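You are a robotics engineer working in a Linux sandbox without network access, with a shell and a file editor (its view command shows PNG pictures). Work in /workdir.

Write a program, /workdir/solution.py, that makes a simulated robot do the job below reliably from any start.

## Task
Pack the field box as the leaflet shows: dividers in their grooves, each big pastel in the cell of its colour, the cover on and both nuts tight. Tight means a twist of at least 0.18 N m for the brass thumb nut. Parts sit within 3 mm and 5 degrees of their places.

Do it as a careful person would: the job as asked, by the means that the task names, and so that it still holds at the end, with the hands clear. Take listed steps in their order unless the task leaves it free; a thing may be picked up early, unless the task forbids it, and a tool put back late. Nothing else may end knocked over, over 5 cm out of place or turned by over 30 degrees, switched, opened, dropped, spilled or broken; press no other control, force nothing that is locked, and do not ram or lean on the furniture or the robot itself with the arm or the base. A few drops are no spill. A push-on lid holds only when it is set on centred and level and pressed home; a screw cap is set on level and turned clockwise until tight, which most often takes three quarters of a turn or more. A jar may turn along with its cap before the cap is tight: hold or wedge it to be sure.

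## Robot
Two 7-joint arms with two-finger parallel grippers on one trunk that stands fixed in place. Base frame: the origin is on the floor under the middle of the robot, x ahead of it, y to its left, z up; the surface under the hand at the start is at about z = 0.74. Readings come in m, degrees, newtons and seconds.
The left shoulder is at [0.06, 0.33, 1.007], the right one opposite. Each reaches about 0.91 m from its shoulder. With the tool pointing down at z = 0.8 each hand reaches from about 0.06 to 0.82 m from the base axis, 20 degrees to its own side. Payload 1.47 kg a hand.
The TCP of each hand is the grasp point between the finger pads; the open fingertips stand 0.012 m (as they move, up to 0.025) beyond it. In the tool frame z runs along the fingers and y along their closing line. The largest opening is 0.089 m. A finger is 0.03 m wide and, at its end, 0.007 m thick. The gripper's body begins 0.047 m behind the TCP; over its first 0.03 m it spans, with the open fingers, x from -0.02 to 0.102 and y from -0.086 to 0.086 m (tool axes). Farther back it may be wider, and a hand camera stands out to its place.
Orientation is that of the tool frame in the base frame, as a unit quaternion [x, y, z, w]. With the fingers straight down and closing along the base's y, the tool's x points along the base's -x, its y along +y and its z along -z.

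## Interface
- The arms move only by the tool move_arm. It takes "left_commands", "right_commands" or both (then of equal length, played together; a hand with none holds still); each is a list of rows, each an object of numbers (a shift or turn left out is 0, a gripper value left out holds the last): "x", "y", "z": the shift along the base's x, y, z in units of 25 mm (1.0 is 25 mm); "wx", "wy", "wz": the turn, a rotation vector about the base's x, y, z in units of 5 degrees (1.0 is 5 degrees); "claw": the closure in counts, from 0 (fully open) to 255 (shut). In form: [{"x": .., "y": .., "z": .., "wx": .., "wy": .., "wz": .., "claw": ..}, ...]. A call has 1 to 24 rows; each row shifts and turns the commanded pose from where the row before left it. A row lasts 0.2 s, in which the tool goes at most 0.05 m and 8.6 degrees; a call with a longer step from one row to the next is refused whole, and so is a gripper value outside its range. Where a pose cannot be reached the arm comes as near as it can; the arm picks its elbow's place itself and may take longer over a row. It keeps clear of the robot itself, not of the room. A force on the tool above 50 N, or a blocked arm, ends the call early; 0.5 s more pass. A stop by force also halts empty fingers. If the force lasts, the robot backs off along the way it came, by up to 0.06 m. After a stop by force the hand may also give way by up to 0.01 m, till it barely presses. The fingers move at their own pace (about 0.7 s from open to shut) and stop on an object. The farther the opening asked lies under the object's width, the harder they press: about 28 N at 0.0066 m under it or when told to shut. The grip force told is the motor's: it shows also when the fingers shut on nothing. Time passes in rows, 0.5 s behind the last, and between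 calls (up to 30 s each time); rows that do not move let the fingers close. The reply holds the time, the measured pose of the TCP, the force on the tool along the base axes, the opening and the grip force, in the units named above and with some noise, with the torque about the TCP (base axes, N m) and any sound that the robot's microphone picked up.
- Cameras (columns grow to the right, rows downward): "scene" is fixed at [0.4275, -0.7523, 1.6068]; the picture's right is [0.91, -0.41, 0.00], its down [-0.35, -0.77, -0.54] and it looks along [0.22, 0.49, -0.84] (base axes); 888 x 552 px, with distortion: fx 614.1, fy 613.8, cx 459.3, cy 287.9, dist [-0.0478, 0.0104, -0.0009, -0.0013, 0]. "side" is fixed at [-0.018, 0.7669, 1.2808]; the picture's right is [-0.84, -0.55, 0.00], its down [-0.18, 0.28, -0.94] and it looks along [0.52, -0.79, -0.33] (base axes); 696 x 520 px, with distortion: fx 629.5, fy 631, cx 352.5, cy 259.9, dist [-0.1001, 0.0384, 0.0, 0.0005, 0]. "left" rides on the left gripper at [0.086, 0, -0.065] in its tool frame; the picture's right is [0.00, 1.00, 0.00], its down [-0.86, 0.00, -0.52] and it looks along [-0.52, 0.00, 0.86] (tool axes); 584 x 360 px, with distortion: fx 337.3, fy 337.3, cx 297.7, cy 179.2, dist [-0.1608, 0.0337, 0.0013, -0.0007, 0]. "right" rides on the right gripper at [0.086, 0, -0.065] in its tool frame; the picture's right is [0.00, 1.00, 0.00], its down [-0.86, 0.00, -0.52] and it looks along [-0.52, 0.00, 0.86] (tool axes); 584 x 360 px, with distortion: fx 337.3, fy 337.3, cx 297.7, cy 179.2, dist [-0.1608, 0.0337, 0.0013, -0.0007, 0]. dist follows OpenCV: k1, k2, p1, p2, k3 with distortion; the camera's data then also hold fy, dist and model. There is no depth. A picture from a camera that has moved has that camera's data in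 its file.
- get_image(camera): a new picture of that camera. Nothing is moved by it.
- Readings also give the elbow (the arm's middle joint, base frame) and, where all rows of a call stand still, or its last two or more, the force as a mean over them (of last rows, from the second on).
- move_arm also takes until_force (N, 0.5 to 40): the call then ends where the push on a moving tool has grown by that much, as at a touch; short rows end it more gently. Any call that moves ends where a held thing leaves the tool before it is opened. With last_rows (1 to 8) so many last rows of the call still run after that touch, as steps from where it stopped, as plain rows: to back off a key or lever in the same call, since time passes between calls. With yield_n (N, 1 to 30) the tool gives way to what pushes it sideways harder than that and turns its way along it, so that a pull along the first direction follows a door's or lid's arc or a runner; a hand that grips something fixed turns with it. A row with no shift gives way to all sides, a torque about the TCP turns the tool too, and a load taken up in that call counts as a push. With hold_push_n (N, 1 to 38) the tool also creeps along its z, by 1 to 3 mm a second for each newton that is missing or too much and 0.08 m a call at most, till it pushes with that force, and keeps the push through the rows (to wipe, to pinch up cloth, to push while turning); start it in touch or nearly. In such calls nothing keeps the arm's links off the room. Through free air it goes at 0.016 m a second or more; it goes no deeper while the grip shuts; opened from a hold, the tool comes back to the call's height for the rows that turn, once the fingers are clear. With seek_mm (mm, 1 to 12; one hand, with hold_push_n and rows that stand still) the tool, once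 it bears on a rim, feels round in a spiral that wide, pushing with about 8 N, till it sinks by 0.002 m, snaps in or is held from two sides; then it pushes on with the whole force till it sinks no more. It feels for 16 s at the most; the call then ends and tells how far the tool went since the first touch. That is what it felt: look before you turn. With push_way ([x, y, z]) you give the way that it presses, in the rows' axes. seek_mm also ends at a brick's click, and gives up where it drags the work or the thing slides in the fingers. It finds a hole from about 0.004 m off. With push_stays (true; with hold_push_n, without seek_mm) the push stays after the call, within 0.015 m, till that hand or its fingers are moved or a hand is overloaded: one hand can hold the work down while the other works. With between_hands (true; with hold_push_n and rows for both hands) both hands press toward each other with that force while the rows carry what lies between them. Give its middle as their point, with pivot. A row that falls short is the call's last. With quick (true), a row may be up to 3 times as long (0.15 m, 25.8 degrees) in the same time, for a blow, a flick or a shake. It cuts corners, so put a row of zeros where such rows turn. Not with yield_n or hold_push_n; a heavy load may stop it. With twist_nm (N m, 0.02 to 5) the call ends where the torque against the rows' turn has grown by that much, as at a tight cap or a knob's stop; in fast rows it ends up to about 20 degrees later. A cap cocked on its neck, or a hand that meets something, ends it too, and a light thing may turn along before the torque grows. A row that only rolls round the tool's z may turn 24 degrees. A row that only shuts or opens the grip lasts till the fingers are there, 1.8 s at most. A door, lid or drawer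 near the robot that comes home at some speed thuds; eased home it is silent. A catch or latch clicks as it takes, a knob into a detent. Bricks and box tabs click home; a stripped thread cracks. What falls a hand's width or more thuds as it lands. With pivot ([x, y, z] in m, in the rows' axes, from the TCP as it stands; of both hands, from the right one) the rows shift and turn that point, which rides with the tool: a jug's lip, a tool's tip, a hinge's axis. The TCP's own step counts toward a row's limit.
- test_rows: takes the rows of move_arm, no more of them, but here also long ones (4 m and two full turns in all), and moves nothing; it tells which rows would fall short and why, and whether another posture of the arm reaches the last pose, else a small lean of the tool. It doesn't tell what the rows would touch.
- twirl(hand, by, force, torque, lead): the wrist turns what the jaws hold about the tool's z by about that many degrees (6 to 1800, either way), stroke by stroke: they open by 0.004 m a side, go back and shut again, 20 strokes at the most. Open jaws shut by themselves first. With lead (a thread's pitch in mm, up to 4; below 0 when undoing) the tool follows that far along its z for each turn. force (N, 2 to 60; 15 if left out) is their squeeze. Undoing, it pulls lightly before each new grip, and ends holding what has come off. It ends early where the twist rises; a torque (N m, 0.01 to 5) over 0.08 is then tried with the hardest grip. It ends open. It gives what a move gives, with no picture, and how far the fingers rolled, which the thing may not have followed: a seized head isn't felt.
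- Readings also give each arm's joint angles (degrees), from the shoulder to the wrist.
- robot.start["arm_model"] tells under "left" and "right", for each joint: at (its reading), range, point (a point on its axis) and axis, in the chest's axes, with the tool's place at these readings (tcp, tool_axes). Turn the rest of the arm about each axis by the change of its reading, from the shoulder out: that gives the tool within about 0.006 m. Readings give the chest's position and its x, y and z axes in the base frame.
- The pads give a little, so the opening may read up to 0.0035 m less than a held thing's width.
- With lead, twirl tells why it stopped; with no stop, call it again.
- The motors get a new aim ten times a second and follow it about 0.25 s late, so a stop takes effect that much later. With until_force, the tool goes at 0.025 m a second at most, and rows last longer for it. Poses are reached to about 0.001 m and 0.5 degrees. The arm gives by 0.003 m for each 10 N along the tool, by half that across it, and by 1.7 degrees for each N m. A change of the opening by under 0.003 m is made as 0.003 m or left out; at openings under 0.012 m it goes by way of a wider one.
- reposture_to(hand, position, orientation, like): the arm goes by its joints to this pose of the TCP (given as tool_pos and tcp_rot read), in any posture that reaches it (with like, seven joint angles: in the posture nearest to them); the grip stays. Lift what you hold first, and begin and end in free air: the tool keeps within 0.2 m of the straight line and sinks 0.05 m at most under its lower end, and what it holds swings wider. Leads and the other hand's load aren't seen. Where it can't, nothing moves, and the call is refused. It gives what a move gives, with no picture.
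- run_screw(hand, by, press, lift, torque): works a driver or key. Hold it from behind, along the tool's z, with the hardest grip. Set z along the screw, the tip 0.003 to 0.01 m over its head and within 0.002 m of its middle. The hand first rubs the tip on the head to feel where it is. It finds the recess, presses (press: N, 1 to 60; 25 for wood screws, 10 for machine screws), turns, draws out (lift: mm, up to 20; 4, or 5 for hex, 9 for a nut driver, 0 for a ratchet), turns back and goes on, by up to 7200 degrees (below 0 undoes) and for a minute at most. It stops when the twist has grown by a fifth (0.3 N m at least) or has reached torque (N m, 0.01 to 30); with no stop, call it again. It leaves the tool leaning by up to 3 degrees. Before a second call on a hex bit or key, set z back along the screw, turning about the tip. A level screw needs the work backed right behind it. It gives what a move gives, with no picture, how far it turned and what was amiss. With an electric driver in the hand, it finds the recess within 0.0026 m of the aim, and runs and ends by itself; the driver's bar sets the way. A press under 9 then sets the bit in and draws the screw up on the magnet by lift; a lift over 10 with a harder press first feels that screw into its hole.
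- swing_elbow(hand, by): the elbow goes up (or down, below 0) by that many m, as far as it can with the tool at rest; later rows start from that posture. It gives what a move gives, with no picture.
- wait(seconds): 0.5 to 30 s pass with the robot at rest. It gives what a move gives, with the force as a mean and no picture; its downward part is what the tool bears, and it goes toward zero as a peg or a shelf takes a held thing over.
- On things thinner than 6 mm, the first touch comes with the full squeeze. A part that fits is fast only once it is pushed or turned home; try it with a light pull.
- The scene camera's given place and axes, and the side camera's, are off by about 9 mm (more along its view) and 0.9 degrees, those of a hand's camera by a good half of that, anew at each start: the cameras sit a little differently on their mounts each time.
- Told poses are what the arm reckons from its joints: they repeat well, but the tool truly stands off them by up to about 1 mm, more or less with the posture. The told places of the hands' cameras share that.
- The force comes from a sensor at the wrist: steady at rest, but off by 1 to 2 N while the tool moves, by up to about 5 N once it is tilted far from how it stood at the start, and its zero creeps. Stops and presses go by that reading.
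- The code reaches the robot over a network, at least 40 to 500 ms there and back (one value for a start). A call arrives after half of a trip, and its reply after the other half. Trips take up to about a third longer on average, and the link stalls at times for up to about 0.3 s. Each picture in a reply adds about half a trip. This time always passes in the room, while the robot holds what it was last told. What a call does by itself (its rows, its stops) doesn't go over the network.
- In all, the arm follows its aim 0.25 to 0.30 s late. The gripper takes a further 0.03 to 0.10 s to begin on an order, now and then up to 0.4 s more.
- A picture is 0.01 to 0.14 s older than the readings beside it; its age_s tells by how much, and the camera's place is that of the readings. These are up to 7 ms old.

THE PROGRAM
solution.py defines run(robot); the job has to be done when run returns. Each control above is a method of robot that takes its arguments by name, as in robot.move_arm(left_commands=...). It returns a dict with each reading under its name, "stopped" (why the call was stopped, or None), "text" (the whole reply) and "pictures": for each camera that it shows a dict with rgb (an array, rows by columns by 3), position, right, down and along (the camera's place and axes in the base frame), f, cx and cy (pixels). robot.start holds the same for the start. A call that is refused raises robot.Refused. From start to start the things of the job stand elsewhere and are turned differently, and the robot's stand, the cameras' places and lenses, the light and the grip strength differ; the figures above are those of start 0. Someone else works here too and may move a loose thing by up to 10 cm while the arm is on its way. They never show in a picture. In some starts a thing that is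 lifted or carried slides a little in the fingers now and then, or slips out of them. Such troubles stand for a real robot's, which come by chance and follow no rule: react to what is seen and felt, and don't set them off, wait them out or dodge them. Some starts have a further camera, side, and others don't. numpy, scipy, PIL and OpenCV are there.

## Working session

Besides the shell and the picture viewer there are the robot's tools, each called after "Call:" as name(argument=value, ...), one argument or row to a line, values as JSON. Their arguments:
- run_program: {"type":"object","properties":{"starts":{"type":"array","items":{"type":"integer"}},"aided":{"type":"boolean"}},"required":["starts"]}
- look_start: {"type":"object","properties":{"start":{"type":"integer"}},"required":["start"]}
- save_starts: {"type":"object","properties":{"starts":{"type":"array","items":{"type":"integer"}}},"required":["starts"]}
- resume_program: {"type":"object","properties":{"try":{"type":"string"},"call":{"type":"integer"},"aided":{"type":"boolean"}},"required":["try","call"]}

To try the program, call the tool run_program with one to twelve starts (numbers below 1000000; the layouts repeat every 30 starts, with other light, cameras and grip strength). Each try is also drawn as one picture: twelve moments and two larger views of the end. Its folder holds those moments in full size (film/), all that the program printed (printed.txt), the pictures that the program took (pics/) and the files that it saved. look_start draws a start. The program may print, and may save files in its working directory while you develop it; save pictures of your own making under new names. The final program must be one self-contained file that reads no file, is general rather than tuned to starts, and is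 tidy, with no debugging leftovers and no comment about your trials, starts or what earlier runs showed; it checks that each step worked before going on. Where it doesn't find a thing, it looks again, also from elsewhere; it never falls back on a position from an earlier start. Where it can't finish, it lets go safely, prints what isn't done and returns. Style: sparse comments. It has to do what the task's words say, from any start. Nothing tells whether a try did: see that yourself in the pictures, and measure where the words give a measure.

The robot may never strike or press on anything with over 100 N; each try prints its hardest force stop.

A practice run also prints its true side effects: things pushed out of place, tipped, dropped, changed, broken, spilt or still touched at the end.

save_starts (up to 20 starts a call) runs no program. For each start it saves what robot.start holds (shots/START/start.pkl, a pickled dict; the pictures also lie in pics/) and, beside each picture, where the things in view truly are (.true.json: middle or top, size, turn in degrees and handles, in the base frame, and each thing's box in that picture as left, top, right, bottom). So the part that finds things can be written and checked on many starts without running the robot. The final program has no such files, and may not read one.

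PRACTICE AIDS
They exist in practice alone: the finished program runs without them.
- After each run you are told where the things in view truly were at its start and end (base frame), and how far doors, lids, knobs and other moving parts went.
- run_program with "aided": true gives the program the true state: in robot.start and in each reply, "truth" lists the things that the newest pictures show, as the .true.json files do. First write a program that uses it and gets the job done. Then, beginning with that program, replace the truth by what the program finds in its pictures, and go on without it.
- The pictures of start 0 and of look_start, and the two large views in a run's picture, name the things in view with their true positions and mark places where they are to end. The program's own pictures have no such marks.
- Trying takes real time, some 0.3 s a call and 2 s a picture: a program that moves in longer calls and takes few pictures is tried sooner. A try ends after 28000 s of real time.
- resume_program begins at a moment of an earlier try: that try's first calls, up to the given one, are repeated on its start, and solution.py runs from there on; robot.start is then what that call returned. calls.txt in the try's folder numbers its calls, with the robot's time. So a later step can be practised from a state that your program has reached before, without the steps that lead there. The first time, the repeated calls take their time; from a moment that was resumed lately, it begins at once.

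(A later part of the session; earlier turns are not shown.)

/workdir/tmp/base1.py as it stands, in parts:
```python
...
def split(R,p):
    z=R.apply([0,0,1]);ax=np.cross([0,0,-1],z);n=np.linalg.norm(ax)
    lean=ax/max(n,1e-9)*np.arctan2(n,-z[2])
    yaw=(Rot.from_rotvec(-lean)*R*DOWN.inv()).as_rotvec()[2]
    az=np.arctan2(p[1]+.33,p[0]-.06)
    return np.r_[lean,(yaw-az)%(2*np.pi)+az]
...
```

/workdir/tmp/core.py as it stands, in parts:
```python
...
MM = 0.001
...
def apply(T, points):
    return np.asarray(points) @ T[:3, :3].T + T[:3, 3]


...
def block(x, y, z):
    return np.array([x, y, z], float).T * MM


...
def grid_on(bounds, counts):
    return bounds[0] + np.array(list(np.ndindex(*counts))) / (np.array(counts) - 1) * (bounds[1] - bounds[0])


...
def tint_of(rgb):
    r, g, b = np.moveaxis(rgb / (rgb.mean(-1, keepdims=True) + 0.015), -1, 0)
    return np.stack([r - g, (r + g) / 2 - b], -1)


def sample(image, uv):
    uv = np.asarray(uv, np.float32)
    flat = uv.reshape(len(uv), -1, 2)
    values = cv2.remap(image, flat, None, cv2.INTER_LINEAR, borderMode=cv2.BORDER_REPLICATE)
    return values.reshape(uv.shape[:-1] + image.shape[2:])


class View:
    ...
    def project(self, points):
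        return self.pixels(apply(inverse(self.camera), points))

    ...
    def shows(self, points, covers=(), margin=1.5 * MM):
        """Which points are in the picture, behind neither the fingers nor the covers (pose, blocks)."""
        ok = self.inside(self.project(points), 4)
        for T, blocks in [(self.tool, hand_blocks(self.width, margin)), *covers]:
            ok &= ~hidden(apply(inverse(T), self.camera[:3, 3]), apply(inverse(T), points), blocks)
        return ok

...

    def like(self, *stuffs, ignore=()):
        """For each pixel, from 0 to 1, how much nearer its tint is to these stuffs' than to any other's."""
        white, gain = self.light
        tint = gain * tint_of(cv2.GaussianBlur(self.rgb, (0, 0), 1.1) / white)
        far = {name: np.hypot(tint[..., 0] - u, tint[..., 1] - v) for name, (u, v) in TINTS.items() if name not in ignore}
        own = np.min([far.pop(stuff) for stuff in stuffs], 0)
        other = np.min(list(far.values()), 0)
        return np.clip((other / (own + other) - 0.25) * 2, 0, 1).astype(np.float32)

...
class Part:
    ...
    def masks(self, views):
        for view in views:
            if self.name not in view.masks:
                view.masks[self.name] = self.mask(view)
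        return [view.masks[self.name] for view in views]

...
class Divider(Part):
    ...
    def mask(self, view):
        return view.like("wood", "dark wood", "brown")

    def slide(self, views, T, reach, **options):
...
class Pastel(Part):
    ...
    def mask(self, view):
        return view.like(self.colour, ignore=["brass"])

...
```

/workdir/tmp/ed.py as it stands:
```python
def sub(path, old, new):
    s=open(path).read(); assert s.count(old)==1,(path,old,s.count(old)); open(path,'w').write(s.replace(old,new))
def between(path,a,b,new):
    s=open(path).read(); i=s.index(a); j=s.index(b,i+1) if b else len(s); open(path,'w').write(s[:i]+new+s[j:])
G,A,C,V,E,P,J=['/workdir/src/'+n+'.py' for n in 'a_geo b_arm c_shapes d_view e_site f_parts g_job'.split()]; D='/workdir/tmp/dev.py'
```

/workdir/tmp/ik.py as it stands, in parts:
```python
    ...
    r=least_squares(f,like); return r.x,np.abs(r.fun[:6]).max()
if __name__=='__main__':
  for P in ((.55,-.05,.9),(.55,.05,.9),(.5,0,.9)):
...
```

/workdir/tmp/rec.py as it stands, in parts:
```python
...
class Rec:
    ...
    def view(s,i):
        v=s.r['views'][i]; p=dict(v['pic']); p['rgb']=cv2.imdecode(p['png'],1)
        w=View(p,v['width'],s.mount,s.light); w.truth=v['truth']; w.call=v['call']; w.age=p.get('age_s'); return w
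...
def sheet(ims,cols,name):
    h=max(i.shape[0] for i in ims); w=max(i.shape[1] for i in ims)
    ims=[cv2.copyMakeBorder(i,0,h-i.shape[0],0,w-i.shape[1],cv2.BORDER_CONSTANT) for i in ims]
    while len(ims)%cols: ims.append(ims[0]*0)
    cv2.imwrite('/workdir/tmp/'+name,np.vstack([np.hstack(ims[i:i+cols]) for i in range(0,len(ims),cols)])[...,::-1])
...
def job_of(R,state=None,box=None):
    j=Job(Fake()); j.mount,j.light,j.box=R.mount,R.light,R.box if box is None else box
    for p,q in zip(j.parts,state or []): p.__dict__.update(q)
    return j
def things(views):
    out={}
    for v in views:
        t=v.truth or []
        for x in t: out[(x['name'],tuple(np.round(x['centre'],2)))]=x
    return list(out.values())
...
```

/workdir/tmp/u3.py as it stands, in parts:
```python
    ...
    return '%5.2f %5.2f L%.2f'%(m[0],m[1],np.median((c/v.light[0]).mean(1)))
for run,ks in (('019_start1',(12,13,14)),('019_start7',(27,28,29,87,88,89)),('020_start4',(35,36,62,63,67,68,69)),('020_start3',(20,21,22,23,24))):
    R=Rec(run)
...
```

Call:
run_program(
  starts=[4,6,8,9,11,12,13,14,15,16,17,18],
  aided=true,
)

```text
start 4: the program ran to its end; ended at 252 s after 144 calls; force stops 0; side effects: none; picture: runs/021_start4/film.png
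truly, at the start (base frame, m): long divider middle [0.598, -0.2, 0.763], turned -90.0 degrees; short divider middle [0.613, 0.06, 0.763], turned -90.0 degrees; short divider middle [0.555, 0.06, 0.763], turned -90.0 degrees; short divider middle [0.568, -0.46, 0.763], turned -90.0 degrees; big yellow pastel middle [0.739, -0.496, 0.762], turned 101.0 degrees; big orange pastel middle [0.75, -0.594, 0.757], turned 42.0 degrees; big red pastel middle [0.668, -0.37, 0.761], turned 0.0 degrees; big brown pastel middle [0.768, -0.427, 0.761], turned 0.0 degrees; big green pastel middle [0.611, -0.618, 0.75], turned 176.0 degrees; big teal pastel middle [0.76, -0.343, 0.761], turned 175.0 degrees; big blue pastel middle [0.478, -0.468, 0.75], turned -95.0 degrees; big purple pastel middle [0.668, -0.427, 0.761], turned 0.0 degrees; field box cover middle [0.738, 0.072, 0.767], turned 84.0 degrees; brass thumb nut middle [0.493, -0.012, 0.747], turned -42.0 degrees; brass thumb nut middle [0.444, -0.287, 0.747], turned 129.0 degrees; packing board middle [0.673, -0.2, 0.749], turned -90.0 degrees
truly, at the end (base frame, m): long divider middle [0.73, -0.2, 0.771], turned 90.0 degrees; short divider middle [0.613, 0.059, 0.763], turned -90.0 degrees; short divider middle [0.73, -0.155, 0.771], turned -180.0 degrees; short divider middle [0.693, -0.322, 0.759], turned 1.0 degrees; big yellow pastel middle [0.739, -0.496, 0.762], turned 100.0 degrees; big orange pastel middle [0.75, -0.594, 0.756], turned 41.0 degrees; big red pastel middle [0.668, -0.37, 0.761], turned 0.0 degrees; big brown pastel middle [0.768, -0.427, 0.761], turned 0.0 degrees; big green pastel middle [0.611, -0.618, 0.75], turned 176.0 degrees; big teal pastel middle [0.76, -0.343, 0.761], turned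 177.0 degrees; big blue pastel middle [0.478, -0.468, 0.75], turned -95.0 degrees; big purple pastel middle [0.668, -0.427, 0.761], turned 0.0 degrees; field box cover middle [0.738, 0.072, 0.767], turned 84.0 degrees; brass thumb nut middle [0.493, -0.012, 0.747], turned -42.0 degrees; brass thumb nut middle [0.444, -0.287, 0.747], turned 129.0 degrees; walnut field box middle [0.73, -0.2, 0.777], turned -90.0 degrees
Not done: cover, green pastel, teal pastel, blue pastel, purple pastel, yellow pastel, orange pastel, red pastel, brown pastel, short divider, short divider, nut, nut

start 6: the program ran to its end; ended at 365 s after 174 calls; force stops 0; side effects: none; picture: runs/021_start6/film.png
truly, at the start (base frame, m): long divider middle [0.598, -0.2, 0.763], turned -90.0 degrees; short divider middle [0.613, 0.06, 0.763], turned -90.0 degrees; short divider middle [0.555, 0.06, 0.763], turned -90.0 degrees; short divider middle [0.568, -0.46, 0.763], turned -90.0 degrees; big yellow pastel middle [0.48, -0.448, 0.75], turned -99.0 degrees; big orange pastel middle [0.768, -0.541, 0.761], turned 0.0 degrees; big red pastel middle [0.627, -0.305, 0.761], turned 89.0 degrees; big brown pastel middle [0.712, -0.364, 0.761], turned 88.0 degrees; big green pastel middle [0.7, -0.625, 0.75], turned -17.0 degrees; big teal pastel middle [0.768, -0.37, 0.761], turned 0.0 degrees; big blue pastel middle [0.768, -0.484, 0.761], turned 0.0 degrees; big purple pastel middle [0.668, -0.427, 0.761], turned 0.0 degrees; field box cover middle [0.741, 0.055, 0.767], turned -90.0 degrees; brass thumb nut middle [0.459, -0.061, 0.747], turned 16.0 degrees; brass thumb nut middle [0.547, -0.313, 0.758], turned 82.0 degrees; packing board middle [0.673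, -0.2, 0.749], turned -90.0 degrees
truly, at the end (base frame, m): long divider middle [0.731, -0.199, 0.771], turned 90.0 degrees; short divider middle [0.614, 0.032, 0.761], turned -99.0 degrees; short divider middle [0.541, -0.049, 0.763], turned 120.0 degrees; short divider middle [0.635, -0.379, 0.765], turned -48.0 degrees; big yellow pastel middle [0.48, -0.448, 0.75], turned -99.0 degrees; big orange pastel middle [0.768, -0.541, 0.761], turned 0.0 degrees; big red pastel middle [0.627, -0.304, 0.761], turned 89.0 degrees; big brown pastel middle [0.712, -0.364, 0.761], turned 88.0 degrees; big green pastel middle [0.7, -0.625, 0.75], turned -17.0 degrees; big teal pastel middle [0.768, -0.37, 0.761], turned 0.0 degrees; big blue pastel middle [0.768, -0.484, 0.761], turned 0.0 degrees; big purple pastel middle [0.668, -0.427, 0.761], turned 0.0 degrees; field box cover middle [0.741, 0.055, 0.767], turned -90.0 degrees; brass thumb nut middle [0.459, -0.061, 0.747], turned 16.0 degrees; brass thumb nut middle [0.547, -0.313, 0.758], turned 82.0 degrees; packing board middle [0.673, -0.2, 0.749], turned -90.0 degrees
Not done: cover, green pastel, teal pastel, blue pastel, purple pastel, yellow pastel, orange pastel, red pastel, brown pastel, short divider, short divider, short divider, nut, nut

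start 8: the program ran to its end; ended at 183 s after 79 calls; force stops 0; side effects: none; picture: runs/021_start8/film.png
truly, at the start (base frame, m): long divider middle [0.598, -0.2, 0.763], turned -90.0 degrees; short divider middle [0.613, 0.06, 0.763], turned -90.0 degrees; short divider middle [0.555, 0.06, 0.763], turned -90.0 degrees; short divider middle [0.568, -0.46, 0.763], turned -90.0 degrees; big yellow pastel middle [0.502, -0.534, 0.758], turned 147.0 degrees; big orange pastel middle [0.517, -0.46, 0.761], turned 91.0 degrees; big red pastel middle [0.668, -0.37, 0.761], turned 0.0 degrees; big brown pastel middle [0.768, -0.427, 0.761], turned 0.0 degrees; big green pastel middle [0.707, -0.543, 0.761], turned -103.0 degrees; big teal pastel middle [0.768, -0.37, 0.761], turned 0.0 degrees; big blue pastel middle [0.623, -0.524, 0.761], turned -91.0 degrees; big purple pastel middle [0.668, -0.427, 0.761], turned 0.0 degrees; field box cover middle [0.741, 0.055, 0.767], turned -90.0 degrees; brass thumb nut middle [0.467, 0.041, 0.747], turned -111.0 degrees; brass thumb nut middle [0.458, -0.379, 0.747], turned -152.0 degrees; packing board middle [0.673, -0.2, 0.749], turned -90.0 degrees
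truly, at the end (base frame, m): long divider middle [0.731, -0.2, 0.771], turned 90.0 degrees; short divider middle [0.665, -0.106, 0.787], turned -128.0 degrees; short divider middle [0.555, 0.06, 0.763], turned -90.0 degrees; short divider middle [0.568, -0.46, 0.763], turned -90.0 degrees; big yellow pastel middle [0.502, -0.534, 0.758], turned 147.0 degrees; big orange pastel middle [0.517, -0.46, 0.761], turned 91.0 degrees; big red pastel middle [0.668, -0.37, 0.761], turned 0.0 degrees; big brown pastel middle [0.768, -0.427, 0.761], turned 0.0 degrees; big green pastel middle [0.707, -0.543, 0.761], turned -103.0 degrees; big teal pastel middle [0.768, -0.37, 0.761], turned 0.0 degrees; big blue pastel middle [0.623, -0.524, 0.761], turned -91.0 degrees; big purple pastel middle [0.668, -0.427, 0.761], turned 0.0 degrees; field box cover middle [0.741, 0.055, 0.767], turned -90.0 degrees; brass thumb nut middle [0.467, 0.041, 0.747], turned -111.0 degrees; brass thumb nut middle [0.458, -0.379, 0.747], turned -152.0 degrees; packing board middle [0.673, -0.2, 0.749], turned -90.0 degrees
Not done: cover, green pastel, teal pastel, blue pastel, purple pastel, yellow pastel, orange pastel, red pastel, brown pastel, short divider, short divider, short divider, nut, nut

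start 9: the program ran to its end; ended at 174 s after 83 calls; force stops 0; side effects: none; picture: runs/021_start9/film.png
truly, at the start (base frame, m): long divider middle [0.598, -0.2, 0.763], turned -90.0 degrees; short divider middle [0.613, 0.06, 0.763], turned -90.0 degrees; short divider middle [0.555, 0.06, 0.763], turned -90.0 degrees; short divider middle [0.568, -0.46, 0.763], turned -90.0 degrees; big yellow pastel middle [0.507, -0.43, 0.76], turned 1.0 degrees; big orange pastel middle [0.768, -0.541, 0.761], turned 0.0 degrees; big red pastel middle [0.668, -0.37, 0.761], turned 0.0 degrees; big brown pastel middle [0.768, -0.427, 0.761], turned 0.0 degrees; big green pastel middle [0.619, -0.537, 0.761], turned 73.0 degrees; big teal pastel middle [0.768, -0.37, 0.761], turned 0.0 degrees; big blue pastel middle [0.768, -0.484, 0.761], turned 0.0 degrees; big purple pastel middle [0.69, -0.43, 0.762], turned 172.0 degrees; field box cover middle [0.741, 0.055, 0.767], turned -90.0 degrees; brass thumb nut middle [0.501, -0.201, 0.752], turned -88.0 degrees; brass thumb nut middle [0.459, 0.039, 0.747], turned 115.0 degrees
truly, at the end (base frame, m): long divider middle [0.731, -0.2, 0.771], turned 90.0 degrees; short divider middle [0.712, -0.193, 0.786], turned -133.0 degrees; short divider middle [0.555, 0.06, 0.763], turned -90.0 degrees; short divider middle [0.568, -0.46, 0.763], turned -90.0 degrees; big yellow pastel middle [0.507, -0.43, 0.76], turned 1.0 degrees; big orange pastel middle [0.768, -0.541, 0.761], turned 0.0 degrees; big red pastel middle [0.668, -0.37, 0.761], turned 0.0 degrees; big brown pastel middle [0.768, -0.427, 0.761], turned 0.0 degrees; big green pastel middle [0.619, -0.537, 0.761], turned 73.0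 degrees; big teal pastel middle [0.768, -0.37, 0.761], turned 0.0 degrees; big blue pastel middle [0.768, -0.484, 0.761], turned 0.0 degrees; big purple pastel middle [0.69, -0.43, 0.762], turned 172.0 degrees; field box cover middle [0.741, 0.055, 0.767], turned -90.0 degrees; brass thumb nut middle [0.501, -0.201, 0.752], turned -88.0 degrees; brass thumb nut middle [0.459, 0.039, 0.747], turned 115.0 degrees; packing board middle [0.673, -0.2, 0.749], turned -90.0 degrees
Not done: cover, green pastel, teal pastel, blue pastel, purple pastel, yellow pastel, orange pastel, red pastel, brown pastel, short divider, short divider, short divider, nut, nut

start 11: the program ran to its end; ended at 253 s after 128 calls; force stops 0; side effects: none; picture: runs/021_start11/film.png
truly, at the start (base frame, m): long divider middle [0.598, -0.2, 0.763], turned -90.0 degrees; short divider middle [0.613, 0.06, 0.763], turned -90.0 degrees; short divider middle [0.555, 0.06, 0.763], turned -90.0 degrees; short divider middle [0.568, -0.46, 0.763], turned -90.0 degrees; big yellow pastel middle [0.499, -0.441, 0.757], turned 166.0 degrees; big orange pastel middle [0.615, -0.521, 0.761], turned -101.0 degrees; big red pastel middle [0.668, -0.37, 0.761], turned 0.0 degrees; big brown pastel middle [0.768, -0.427, 0.761], turned 0.0 degrees; big green pastel middle [0.7, -0.523, 0.761], turned -110.0 degrees; big teal pastel middle [0.768, -0.37, 0.761], turned 0.0 degrees; big blue pastel middle [0.768, -0.484, 0.761], turned 0.0 degrees; big purple pastel middle [0.635, -0.426, 0.761], turned 175.0 degrees; field box cover middle [0.738, 0.082, 0.767], turned 98.0 degrees; brass thumb nut middle [0.494, -0.231, 0.747], turned -52.0 degrees; brass thumb nut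 middle [0.488, -0.34, 0.747], turned 22.0 degrees
truly, at the end (base frame, m): long divider middle [0.731, -0.199, 0.771], turned 90.0 degrees; short divider middle [0.613, 0.06, 0.763], turned -90.0 degrees; short divider middle [0.555, 0.06, 0.763], turned -90.0 degrees; short divider middle [0.569, -0.46, 0.763], turned -90.0 degrees; big yellow pastel middle [0.499, -0.441, 0.757], turned 166.0 degrees; big orange pastel middle [0.615, -0.521, 0.761], turned -101.0 degrees; big red pastel middle [0.668, -0.37, 0.761], turned 0.0 degrees; big brown pastel middle [0.768, -0.427, 0.761], turned 0.0 degrees; big green pastel middle [0.7, -0.523, 0.761], turned -110.0 degrees; big teal pastel middle [0.768, -0.37, 0.761], turned 0.0 degrees; big blue pastel middle [0.768, -0.484, 0.761], turned 0.0 degrees; big purple pastel middle [0.635, -0.426, 0.761], turned 175.0 degrees; field box cover middle [0.738, 0.082, 0.767], turned 98.0 degrees; brass thumb nut middle [0.494, -0.231, 0.747], turned -52.0 degrees; brass thumb nut middle [0.488, -0.34, 0.747], turned 22.0 degrees; packing board middle [0.673, -0.2, 0.749], turned -90.0 degrees
Not done: cover, green pastel, teal pastel, blue pastel, purple pastel, yellow pastel, orange pastel, red pastel, brown pastel, short divider, short divider, short divider, nut, nut

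start 12: the program ran to its end; ended at 207 s after 84 calls; force stops 0; side effects: none; picture: runs/021_start12/film.png
truly, at the start (base frame, m): long divider middle [0.548, -0.2, 0.763], turned -90.0 degrees; short divider middle [0.563, 0.06, 0.763], turned -90.0 degrees; short divider middle [0.505, 0.06, 0.763], turned -90.0 degrees; short divider middle [0.518, -0.46, 0.763], turned -90.0 degrees; big yellow pastel middle [0.618, -0.484, 0.761], turned 0.0 degrees; big orange pastel middle [0.556, -0.616, 0.75], turned -152.0 degrees; big red pastel middle [0.618, -0.37, 0.761], turned 0.0 degrees; big brown pastel middle [0.718, -0.427, 0.761], turned 0.0 degrees; big green pastel middle [0.451, -0.522, 0.758], turned 145.0 degrees; big teal pastel middle [0.718, -0.37, 0.761], turned 0.0 degrees; big blue pastel middle [0.639, -0.595, 0.75], turned -180.0 degrees; big purple pastel middle [0.569, -0.438, 0.761], turned -163.0 degrees; field box cover middle [0.691, 0.055, 0.767], turned -90.0 degrees; brass thumb nut middle [0.453, -0.317, 0.751], turned 78.0 degrees; brass thumb nut middle [0.496, -0.081, 0.758], turned 154.0 degrees; packing board middle [0.623, -0.2, 0.749], turned -90.0 degrees
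truly, at the end (base frame, m): long divider middle [0.682, -0.2, 0.771], turned 90.0 degrees; short divider middle [0.648, -0.179, 0.786], turned -153.0 degrees; short divider middle [0.505, 0.06, 0.763], turned -90.0 degrees; short divider middle [0.518, -0.46, 0.763], turned -90.0 degrees; big yellow pastel middle [0.618, -0.484, 0.761], turned 0.0 degrees; big orange pastel middle [0.556, -0.616, 0.75], turned -152.0 degrees; big red pastel middle [0.618, -0.37, 0.761], turned 0.0 degrees; big brown pastel middle [0.718, -0.427, 0.761], turned 0.0 degrees; big green pastel middle [0.451, -0.523, 0.758], turned 144.0 degrees; big teal pastel middle [0.718, -0.37, 0.761], turned 0.0 degrees; big blue pastel middle [0.639, -0.595, 0.75], turned -180.0 degrees; big purple pastel middle [0.569, -0.438, 0.761], turned -163.0 degrees; field box cover middle [0.691, 0.055, 0.767], turned -90.0 degrees; brass thumb nut middle [0.453, -0.317, 0.751], turned 78.0 degrees; brass thumb nut middle [0.496, -0.081, 0.758], turned 154.0 degrees; packing board middle [0.623, -0.2, 0.749], turned -90.0 degrees
Not done: cover, green pastel, teal pastel, blue pastel, purple pastel, yellow pastel, orange pastel, red pastel, brown pastel, short divider, short divider, short divider, nut, nut

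start 13: the program ran to its end; ended at 235 s after 128 calls; force stops 0; side effects: none; picture: runs/021_start13/film.png
truly, at the start (base frame, m): long divider middle [0.598, -0.2, 0.763], turned -90.0 degrees; short divider middle [0.613, 0.06, 0.763], turned -90.0 degrees; short divider middle [0.555, 0.06, 0.763], turned -90.0 degrees; short divider middle [0.568, -0.46, 0.763], turned -90.0 degrees; big yellow pastel middle [0.625, -0.501, 0.761], turned 83.0 degrees; big orange pastel middle [0.673, -0.596, 0.75], turned 4.0 degrees; big red pastel middle [0.668, -0.37, 0.761], turned 0.0 degrees; big brown pastel middle [0.768, -0.427, 0.761], turned 0.0 degrees; big green pastel middle [0.563, -0.609, 0.75], turned 155.0 degrees; big teal pastel middle [0.768, -0.37, 0.761], turned 0.0 degrees; big blue pastel middle [0.799, -0.48, 0.761], turned -178.0 degrees; big purple pastel middle [0.668, -0.427, 0.761], turned 0.0 degrees; field box cover middle [0.741, 0.055, 0.767], turned -90.0 degrees; brass thumb nut middle [0.55, -0.35, 0.758], turned 89.0 degrees; brass thumb nut middle [0.46, -0.189, 0.747], turned -36.0 degrees; packing board middle [0.673, -0.2, 0.749], turned -90.0 degrees
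truly, at the end (base frame, m): long divider middle [0.731, -0.2, 0.771], turned 90.0 degrees; short divider middle [0.613, 0.061, 0.763], turned -90.0 degrees; short divider middle [0.555, 0.06, 0.763], turned -90.0 degrees; short divider middle [0.568, -0.46, 0.763], turned -90.0 degrees; big yellow pastel middle [0.625, -0.501, 0.761], turned 83.0 degrees; big orange pastel middle [0.673, -0.596, 0.75], turned 4.0 degrees; big red pastel middle [0.668, -0.37, 0.761], turned 0.0 degrees; big brown pastel middle [0.768, -0.427, 0.761], turned 0.0 degrees; big green pastel middle [0.563, -0.609, 0.75], turned 155.0 degrees; big teal pastel middle [0.768, -0.37, 0.761], turned 0.0 degrees; big blue pastel middle [0.799, -0.48, 0.761], turned -178.0 degrees; big purple pastel middle [0.668, -0.427, 0.761], turned 0.0 degrees; field box cover middle [0.741, 0.055, 0.767], turned -90.0 degrees; brass thumb nut middle [0.55, -0.35, 0.758], turned 89.0 degrees; brass thumb nut middle [0.46, -0.189, 0.747], turned -36.0 degrees; packing board middle [0.673, -0.2, 0.749], turned -90.0 degrees
Not done: cover, green pastel, teal pastel, blue pastel, purple pastel, yellow pastel, orange pastel, red pastel, brown pastel, short divider, short divider, short divider, nut, nut

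start 14: the program ran to its end; ended at 256 s after 128 calls; force stops 0; side effects: none; picture: runs/021_start14/film.png
truly, at the start (base frame, m): long divider middle [0.598, -0.2, 0.763], turned -90.0 degrees; short divider middle [0.613, 0.06, 0.763], turned -90.0 degrees; short divider middle [0.555, 0.06, 0.763], turned -90.0 degrees; short divider middle [0.568, -0.46, 0.763], turned -90.0 degrees; big yellow pastel middle [0.501, -0.515, 0.758], turned -10.0 degrees; big orange pastel middle [0.616, -0.467, 0.761], turned -178.0 degrees; big red pastel middle [0.668, -0.37, 0.761], turned 0.0 degrees; big brown pastel middle [0.768, -0.427, 0.761], turned 0.0 degrees; big green pastel middle [0.656, -0.595, 0.75], turned -8.0 degrees; big teal pastel middle [0.768, -0.37, 0.761], turned 0.0 degrees; big blue pastel middle [0.741, -0.6, 0.75], turned 10.0 degrees; big purple pastel middle [0.668, -0.427, 0.761], turned 0.0 degrees; field box cover middle [0.741, 0.055, 0.767], turned -90.0 degrees; brass thumb nut middle [0.603, -0.358, 0.758], turned 171.0 degrees; brass thumb nut middle [0.504, -0.28, 0.752], turned -36.0 degrees; packing board middle [0.673, -0.2, 0.749], turned -90.0 degrees
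truly, at the end (base frame, m): long divider middle [0.731, -0.2, 0.771], turned 90.0 degrees; short divider middle [0.614, 0.061, 0.764], turned -90.0 degrees; short divider middle [0.556, 0.062, 0.764], turned -90.0 degrees; short divider middle [0.568, -0.46, 0.763], turned -90.0 degrees; big yellow pastel middle [0.501, -0.515, 0.758], turned -10.0 degrees; big orange pastel middle [0.616, -0.467, 0.761], turned -178.0 degrees; big red pastel middle [0.668, -0.37, 0.761], turned 0.0 degrees; big brown pastel middle [0.768, -0.427, 0.761], turned 0.0 degrees; big green pastel middle [0.656, -0.595, 0.75], turned -8.0 degrees; big teal pastel middle [0.768, -0.37, 0.761], turned 0.0 degrees; big blue pastel middle [0.741, -0.6, 0.75], turned 10.0 degrees; big purple pastel middle [0.668, -0.427, 0.761], turned 0.0 degrees; field box cover middle [0.741, 0.055, 0.767], turned -90.0 degrees; brass thumb nut middle [0.603, -0.358, 0.758], turned 171.0 degrees; brass thumb nut middle [0.504, -0.28, 0.752], turned -35.0 degrees; packing board middle [0.673, -0.2, 0.749], turned -90.0 degrees
Not done: cover, green pastel, teal pastel, blue pastel, purple pastel, yellow pastel, orange pastel, red pastel, brown pastel, short divider, short divider, short divider, nut, nut

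start 15: the program ran to its end; ended at 194 s after 110 calls; force stops 0; side effects: none; picture: runs/021_start15/film.png
truly, at the start (base frame, m): long divider middle [0.598, -0.2, 0.763], turned -90.0 degrees; short divider middle [0.613, 0.06, 0.763], turned -90.0 degrees; short divider middle [0.555, 0.06, 0.763], turned -90.0 degrees; short divider middle [0.568, -0.46, 0.763], turned -90.0 degrees; big yellow pastel middle [0.668, -0.484, 0.761], turned 0.0 degrees; big orange pastel middle [0.643, -0.595, 0.757], turned -40.0 degrees; big red pastel middle [0.668, -0.37, 0.761], turned 0.0 degrees; big brown pastel middle [0.768, -0.427, 0.761], turned 0.0 degrees; big green pastel middle [0.494, -0.419, 0.75], turned -105.0 degrees; big teal pastel middle [0.768, -0.37, 0.761], turned 0.0 degrees; big blue pastel middle [0.768, -0.484, 0.761], turned 0.0 degrees; big purple pastel middle [0.668, -0.427, 0.761], turned 0.0 degrees; field box cover middle [0.741, 0.055, 0.767], turned -90.0 degrees; brass thumb nut middle [0.536, -0.276, 0.758], turned 153.0 degrees; brass thumb nut middle [0.566, -0.068, 0.758], turned 65.0 degrees; packing board middle [0.673, -0.2, 0.749], turned -90.0 degrees
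truly, at the end (base frame, m): long divider middle [0.731, -0.198, 0.771], turned 90.0 degrees; short divider middle [0.601, 0.064, 0.761], turned -90.0 degrees; short divider middle [0.555, 0.06, 0.763], turned -90.0 degrees; short divider middle [0.568, -0.46, 0.763], turned -90.0 degrees; big yellow pastel middle [0.668, -0.484, 0.761], turned 0.0 degrees; big orange pastel middle [0.643, -0.595, 0.757], turned -40.0 degrees; big red pastel middle [0.668, -0.37, 0.761], turned 0.0 degrees; big brown pastel middle [0.768, -0.427, 0.761], turned 0.0 degrees; big green pastel middle [0.494, -0.419, 0.75], turned -105.0 degrees; big teal pastel middle [0.768, -0.37, 0.761], turned 0.0 degrees; big blue pastel middle [0.768, -0.484, 0.761], turned 0.0 degrees; big purple pastel middle [0.668, -0.427, 0.761], turned 0.0 degrees; field box cover middle [0.741, 0.055, 0.767], turned -90.0 degrees; brass thumb nut middle [0.536, -0.276, 0.758], turned 153.0 degrees; brass thumb nut middle [0.566, -0.068, 0.758], turned 65.0 degrees; packing board middle [0.673, -0.2, 0.749], turned -90.0 degrees
Not done: cover, green pastel, teal pastel, blue pastel, purple pastel, yellow pastel, orange pastel, red pastel, brown pastel, short divider, short divider, short divider, nut, nut

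start 16: the program ran to its end; ended at 222 s after 124 calls; force stops 0; side effects: none; picture: runs/021_start16/film.png
truly, at the start (base frame, m): long divider middle [0.598, -0.2, 0.763], turned -90.0 degrees; short divider middle [0.613, 0.06, 0.763], turned -90.0 degrees; short divider middle [0.555, 0.06, 0.763], turned -90.0 degrees; short divider middle [0.568, -0.46, 0.763], turned -90.0 degrees; big yellow pastel middle [0.668, -0.484, 0.761], turned 0.0 degrees; big orange pastel middle [0.722, -0.623, 0.75], turned 179.0 degrees; big red pastel middle [0.668, -0.37, 0.761], turned 0.0 degrees; big brown pastel middle [0.768, -0.427, 0.761], turned 0.0 degrees; big green pastel middle [0.743, -0.54, 0.761], turned 178.0 degrees; big teal pastel middle [0.605, -0.399, 0.761], turned -94.0 degrees; big blue pastel middle [0.605, -0.599, 0.751], turned 12.0 degrees; big purple pastel middle [0.668, -0.427, 0.761], turned 0.0 degrees; field box cover middle [0.735, 0.143, 0.767], turned -99.0 degrees; brass thumb nut middle [0.503, -0.084, 0.751], turned -31.0 degrees; brass thumb nut middle [0.502, -0.14, 0.75], turned -179.0 degrees; packing board middle [0.673, -0.2, 0.749], turned -90.0 degrees
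truly, at the end (base frame, m): long divider middle [0.597, -0.201, 0.763], turned -90.0 degrees; short divider middle [0.651, -0.037, 0.753], turned -112.0 degrees; short divider middle [0.613, -0.074, 0.756], turned -162.0 degrees; short divider middle [0.591, -0.441, 0.765], turned -83.0 degrees; big yellow pastel middle [0.668, -0.484, 0.761], turned 0.0 degrees; big orange pastel middle [0.722, -0.623, 0.75], turned 179.0 degrees; big red pastel middle [0.668, -0.37, 0.761], turned 0.0 degrees; big brown pastel middle [0.768, -0.427, 0.761], turned 0.0 degrees; big green pastel middle [0.743, -0.54, 0.761], turned 179.0 degrees; big teal pastel middle [0.605, -0.399, 0.761], turned -93.0 degrees; big blue pastel middle [0.605, -0.599, 0.751], turned 12.0 degrees; big purple pastel middle [0.668, -0.427, 0.761], turned 0.0 degrees; field box cover middle [0.735, 0.143, 0.767], turned -99.0 degrees; brass thumb nut middle [0.503, -0.084, 0.751], turned -31.0 degrees; brass thumb nut middle [0.502, -0.14, 0.75], turned -179.0 degrees; packing board middle [0.673, -0.2, 0.749], turned -90.0 degrees
Not done: cover, green pastel, teal pastel, blue pastel, purple pastel, yellow pastel, orange pastel, red pastel, brown pastel, long divider, short divider, short divider, short divider, nut, nut

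start 17: the program ran to its end; ended at 195 s after 86 calls; force stops 0; side effects: none; picture: runs/021_start17/film.png
truly, at the start (base frame, m): long divider middle [0.548, -0.3, 0.763], turned -90.0 degrees; short divider middle [0.563, -0.04, 0.763], turned -90.0 degrees; short divider middle [0.505, -0.04, 0.763], turned -90.0 degrees; short divider middle [0.518, -0.56, 0.763], turned -90.0 degrees; big yellow pastel middle [0.493, -0.719, 0.751], turned 141.0 degrees; big orange pastel middle [0.479, -0.558, 0.761], turned -114.0 degrees; big red pastel middle [0.653, -0.463, 0.761], turned -95.0 degrees; big brown pastel middle [0.57, -0.456, 0.761], turned -82.0 degrees; big green pastel middle [0.654, -0.608, 0.761], turned 101.0 degrees; big teal pastel middle [0.736, -0.497, 0.761], turned -166.0 degrees; big blue pastel middle [0.717, -0.584, 0.761], turned 0.0 degrees; big purple pastel middle [0.569, -0.537, 0.761], turned 172.0 degrees; field box cover middle [0.691, -0.045, 0.767], turned -90.0 degrees; brass thumb nut middle [0.508, -0.317, 0.758], turned 171.0 degrees; brass thumb nut middle [0.51, -0.437, 0.758], turned -33.0 degrees
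truly, at the end (base frame, m): long divider middle [0.681, -0.3, 0.771], turned 90.0 degrees; short divider middle [0.637, -0.273, 0.787], turned -151.0 degrees; short divider middle [0.505, -0.04, 0.763], turned -90.0 degrees; short divider middle [0.518, -0.56, 0.763], turned -90.0 degrees; big yellow pastel middle [0.493, -0.719, 0.751], turned 141.0 degrees; big orange pastel middle [0.479, -0.558, 0.761], turned -114.0 degrees; big red pastel middle [0.653, -0.463, 0.761], turned -95.0 degrees; big brown pastel middle [0.57, -0.456, 0.761], turned -82.0 degrees; big green pastel middle [0.654, -0.608, 0.761], turned 101.0 degrees; big teal pastel middle [0.736, -0.497, 0.761], turned -166.0 degrees; big blue pastel middle [0.717, -0.584, 0.761], turned 0.0 degrees; big purple pastel middle [0.569, -0.537, 0.761], turned 172.0 degrees; field box cover middle [0.691, -0.045, 0.767], turned -90.0 degrees; brass thumb nut middle [0.508, -0.317, 0.758], turned 171.0 degrees; brass thumb nut middle [0.51, -0.437, 0.758], turned -33.0 degrees; packing board middle [0.623, -0.3, 0.749], turned -90.0 degrees
Not done: cover, green pastel, teal pastel, blue pastel, purple pastel, yellow pastel, orange pastel, red pastel, brown pastel, short divider, short divider, short divider, nut, nut

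start 18: the program ran to its end; ended at 286 s after 142 calls; force stops 0; side effects: none; picture: runs/021_start18/film.png
truly, at the start (base frame, m): long divider middle [0.598, -0.25, 0.763], turned -90.0 degrees; short divider middle [0.613, 0.01, 0.763], turned -90.0 degrees; short divider middle [0.555, 0.01, 0.763], turned -90.0 degrees; short divider middle [0.568, -0.51, 0.763], turned -90.0 degrees; big yellow pastel middle [0.522, -0.486, 0.761], turned 147.0 degrees; big orange pastel middle [0.776, -0.645, 0.75], turned -4.0 degrees; big red pastel middle [0.696, -0.399, 0.761], turned 147.0 degrees; big brown pastel middle [0.768, -0.477, 0.761], turned 0.0 degrees; big green pastel middle [0.583, -0.624, 0.761], turned 137.0 degrees; big teal pastel middle [0.768, -0.42, 0.761], turned 0.0 degrees; big blue pastel middle [0.691, -0.589, 0.761], turned 7.0 degrees; big purple pastel middle [0.668, -0.477, 0.761], turned 0.0 degrees; field box cover middle [0.741, 0.005, 0.767], turned -90.0 degrees; brass thumb nut middle [0.455, -0.119, 0.747], turned -28.0 degrees; brass thumb nut middle [0.456, -0.262, 0.747], turned -67.0 degrees
truly, at the end (base frame, m): long divider middle [0.731, -0.25, 0.771], turned 90.0 degrees; short divider middle [0.731, -0.206, 0.771], turned 180.0 degrees; short divider middle [0.585, -0.031, 0.757], turned -98.0 degrees; short divider middle [0.569, -0.51, 0.764], turned -90.0 degrees; big yellow pastel middle [0.522, -0.486, 0.761], turned 147.0 degrees; big orange pastel middle [0.776, -0.645, 0.75], turned -4.0 degrees; big red pastel middle [0.696, -0.399, 0.761], turned 147.0 degrees; big brown pastel middle [0.768, -0.477, 0.761], turned 0.0 degrees; big green pastel middle [0.583, -0.624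, 0.761], turned 137.0 degrees; big teal pastel middle [0.768, -0.42, 0.761], turned 0.0 degrees; big blue pastel middle [0.691, -0.589, 0.761], turned 7.0 degrees; big purple pastel middle [0.668, -0.477, 0.761], turned 0.0 degrees; field box cover middle [0.741, 0.005, 0.767], turned -90.0 degrees; brass thumb nut middle [0.455, -0.119, 0.747], turned -28.0 degrees; brass thumb nut middle [0.456, -0.262, 0.747], turned -67.0 degrees; packing board middle [0.673, -0.25, 0.749], turned -90.0 degrees
Not done: cover, green pastel, teal pastel, blue pastel, purple pastel, yellow pastel, orange pastel, red pastel, brown pastel, short divider, short divider, nut, nut
```

```bash
cd /workdir; for d in runs/021_*; do echo "$d: $(grep -c steered $d/log.txt) steers, $(grep -c 'in place' $d/log.txt) placed"; grep "truly\|lost\|!! [^m]" $d/log.txt | sed "s/'size': [^]]*],//; s/{'name': //" | cut -c1-170; done
```

```text
runs/021_start11: 1 steers, 1 placed
  truly 'short divider', 'centre': [0.613, 0.06, 0.763],  'yaw': -90.0, 'tilt': 0, 'foot_top_z': [0.751, 0.776]} dropped at [0.61332608 0.06030863 0.83883733]
  truly 'short divider', 'centre': [0.555, 0.06, 0.763],  'yaw': -90.0, 'tilt': 0, 'foot_top_z': [0.751, 0.776]} dropped at [0.5557313  0.0606419  0.83794512]
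  truly 'short divider', 'centre': [0.569, -0.46, 0.763],  'yaw': -90.0, 'tilt': 0, 'foot_top_z': [0.751, 0.776]} dropped at [ 0.56884851 -0.45946     0.83835206]
runs/021_start12: 1 steers, 1 placed
  truly 'short divider', 'centre': [0.648, -0.179, 0.786],  'yaw': -153.0, 'tilt': 90, 'foot_top_z': [0.783, 0.789]} dropped at [ 0.64968781 -0.243102    0.8391138 ]
runs/021_start13: 1 steers, 1 placed
  truly 'short divider', 'centre': [0.613, 0.061, 0.763],  'yaw': -90.0, 'tilt': 0, 'foot_top_z': [0.751, 0.776]} dropped at [0.61314877 0.05979972 0.78965071]
  truly 'short divider', 'centre': [0.555, 0.06, 0.763],  'yaw': -90.0, 'tilt': 0, 'foot_top_z': [0.751, 0.776]} dropped at [0.55507479 0.06002967 0.78999035]
  truly 'short divider', 'centre': [0.568, -0.46, 0.763],  'yaw': -90.0, 'tilt': 0, 'foot_top_z': [0.751, 0.776]} dropped at [ 0.60217164 -0.41324415  0.83887884]
runs/021_start14: 1 steers, 1 placed
  truly 'short divider', 'centre': [0.614, 0.061, 0.764],  'yaw': -90.0, 'tilt': 5, 'foot_top_z': [0.751, 0.776]} dropped at [0.61265325 0.06026537 0.83823986]
  truly 'short divider', 'centre': [0.568, -0.46, 0.764],  'yaw': -90.0, 'tilt': 0, 'foot_top_z': [0.751, 0.776]} dropped at [ 0.56835235 -0.46038501  0.83908239]
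  truly 'short divider', 'centre': [0.556, 0.062, 0.764],  'yaw': -90.0, 'tilt': 7, 'foot_top_z': [0.751, 0.776]} dropped at [0.55494054 0.05987799 0.83888464]
runs/021_start15: 4 steers, 1 placed
  truly 'short divider', 'centre': [0.601, 0.064, 0.761],  'yaw': -90.0, 'tilt': 131, 'foot_top_z': [0.751, 0.77]} dropped at [0.61254811 0.06057024 0.83936515]
runs/021_start16: 0 steers, 0 placed
  truly 'long divider', 'centre': [0.598, -0.201, 0.763],  'yaw': -90.0, 'tilt': 0, 'foot_top_z': [0.751, 0.776]} dropped at [ 0.59880667 -0.19982585  0.78982422]
  truly 'short divider', 'centre': [0.651, -0.037, 0.753],  'yaw': -112.0, 'tilt': 90, 'foot_top_z': [0.751, 0.755]} dropped at [ 0.65395367 -0.09472588  0.83814794]
  truly 'short divider', 'centre': [0.591, -0.441, 0.765],  'yaw': -83.0, 'tilt': 58, 'foot_top_z': [0.75, 0.78]} dropped at [ 0.61453309 -0.39874779  0.83878297]
  truly 'short divider', 'centre': [0.613, -0.074, 0.756],  'yaw': -162.0, 'tilt': 88, 'foot_top_z': [0.751, 0.762]} dropped at [ 0.65497326 -0.16915962  0.83896229]
runs/021_start17: 1 steers, 1 placed
  truly 'short divider', 'centre': [0.637, -0.273, 0.787],  'yaw': -151.0, 'tilt': 90, 'foot_top_z': [0.784, 0.79]} dropped at [ 0.64958997 -0.34370426  0.84033161]
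runs/021_start18: 2 steers, 2 placed
  truly 'short divider', 'centre': [0.569, -0.51, 0.764],  'yaw': -90.0, 'tilt': 8, 'foot_top_z': [0.751, 0.776]} dropped at [ 0.56832755 -0.5098719   0.83913162]
  truly 'short divider', 'centre': [0.585, -0.031, 0.757],  'yaw': -98.0, 'tilt': 78, 'foot_top_z': [0.751, 0.764]} dropped at [ 0.59794268 -0.09420668  0.83836019]
runs/021_start4: 2 steers, 2 placed
  truly 'short divider', 'centre': [0.613, 0.059, 0.763],  'yaw': -90.0, 'tilt': 0, 'foot_top_z': [0.751, 0.776]} dropped at [0.61330307 0.05942632 0.80922589]
  truly 'short divider', 'centre': [0.693, -0.322, 0.759],  'yaw': 1.0, 'tilt': 58, 'foot_top_z': [0.75, 0.769]} dropped at [ 0.71725212 -0.28970513  0.83881856]
runs/021_start6: 3 steers, 1 placed
  truly 'short divider', 'centre': [0.614, 0.032, 0.761],  'yaw': -99.0, 'tilt': 90, 'foot_top_z': [0.759, 0.763]} dropped at [ 0.63944867 -0.04342671  0.83877709]
  truly 'short divider', 'centre': [0.635, -0.379, 0.765],  'yaw': -48.0, 'tilt': 98, 'foot_top_z': [0.751, 0.779]} dropped at [ 0.66267092 -0.34302173  0.83903933]
runs/021_start8: 1 steers, 1 placed
  truly 'short divider', 'centre': [0.665, -0.106, 0.787],  'yaw': -128.0, 'tilt': 90, 'foot_top_z': [0.785, 0.789]} dropped at [ 0.67537539 -0.16941624  0.83848901]
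runs/021_start9: 1 steers, 1 placed
  truly 'short divider', 'centre': [0.712, -0.193, 0.786],  'yaw': -133.0, 'tilt': 91, 'foot_top_z': [0.783, 0.789]} dropped at [ 0.70008206 -0.24198783  0.83861978]
```

```bash
cd /workdir/tmp; cat > e3.py <<'E'
from ed import *
sub(V,'''    def like(self, *stuffs, ignore=()):
        """For each pixel, from 0 to 1, how much nearer its tint is to these stuffs' than to any other's."""
        white, gain = self.light
        tint = gain * tint_of(cv2.GaussianBlur(self.rgb, (0, 0), 1.1) / white)
        far =''','''    def tint(self):
        white, gain = self.light
        return gain * tint_of(cv2.GaussianBlur(self.rgb, (0, 0), 1.1) / white)

    def like(self, *stuffs, ignore=()):
        """For each pixel, from 0 to 1, how much nearer its tint is to these stuffs' than to any other's."""
        tint = self.tint()
        far =''')
sub(P,'''        return view.like("wood", "dark wood", "brown")
''','''        """Its light wood is more yellow than the box's."""
        return view.like("wood", "dark wood", "brown") * np.clip(view.tint() @ (-14, 12.5) - 0.25, 0, 1).astype(np.float32)

    def wooden(self, views, T, covers=()):
        """How well the worst stretch of it shows the colour of its wood."""
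        half, shares = self.bulk[0][1, 0] / MM, []
        for x in np.linspace(12 - half, half - 12, 6):
            points = apply(T, grid_on(block((x - 9, x + 9), (0, 0), (-21, -4)), (6, 2, 5)))
            seen = np.concatenate([sample(mask, view.project(points))[view.shows(points, covers)] for view, mask in zip(views, self.masks(views))])
            shares.append(seen.mean() if len(seen) > 20 else 0.7)
        return min(shares)
''')
E
python e3.py; cat > u4.py <<'E'
from rec import *
import glob
def cases():
    for d in sorted(glob.glob('/workdir/runs/021_*')):
        run=d.split('/')[-1]; R=Rec(run)
        for e in R.events:
            if e['kind']=='drop': yield run,R,e,[e['view']-2,e['view']-1,e['view']],[e['view']+1,e['view']+2],e['truth']
    for run,i,st in (('019_start1',1,None),('019_start7',1,[15,16]),('019_start7',9,None),('019_start7',43,None),('020_start4',33,[62,63]),('020_start4',38,None)):
        R=Rec(run); e=R.events[i]; ks=[e['view']-2,e['view']-1,e['view']]
        th=[t for t in things([R.view(k) for k in ks]) if e['name'] in t['name'] and 'yaw' in t and (t['tilt']>30 or t['centre'][2]>.79)]
        yield run,R,e,ks,st,th[-1]
if __name__=='__main__':
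    ims=[]
    for n,(run,R,e,ks,st,t) in enumerate(cases()):
        if n in (3,10,12,20,21,22,23,24,29):
            j=job_of(R,e['state'],e['box']); p=j.parts[e['part']]; v=R.view(ks[0])
            ims+=[np.uint8(v.rgb[::2,::2]),np.uint8(np.repeat(p.mask(v)[::2,::2,None],3,2)*255)]
    sheet(ims,6,'a.png')
E
python u4.py
```

```text
(no output)
```

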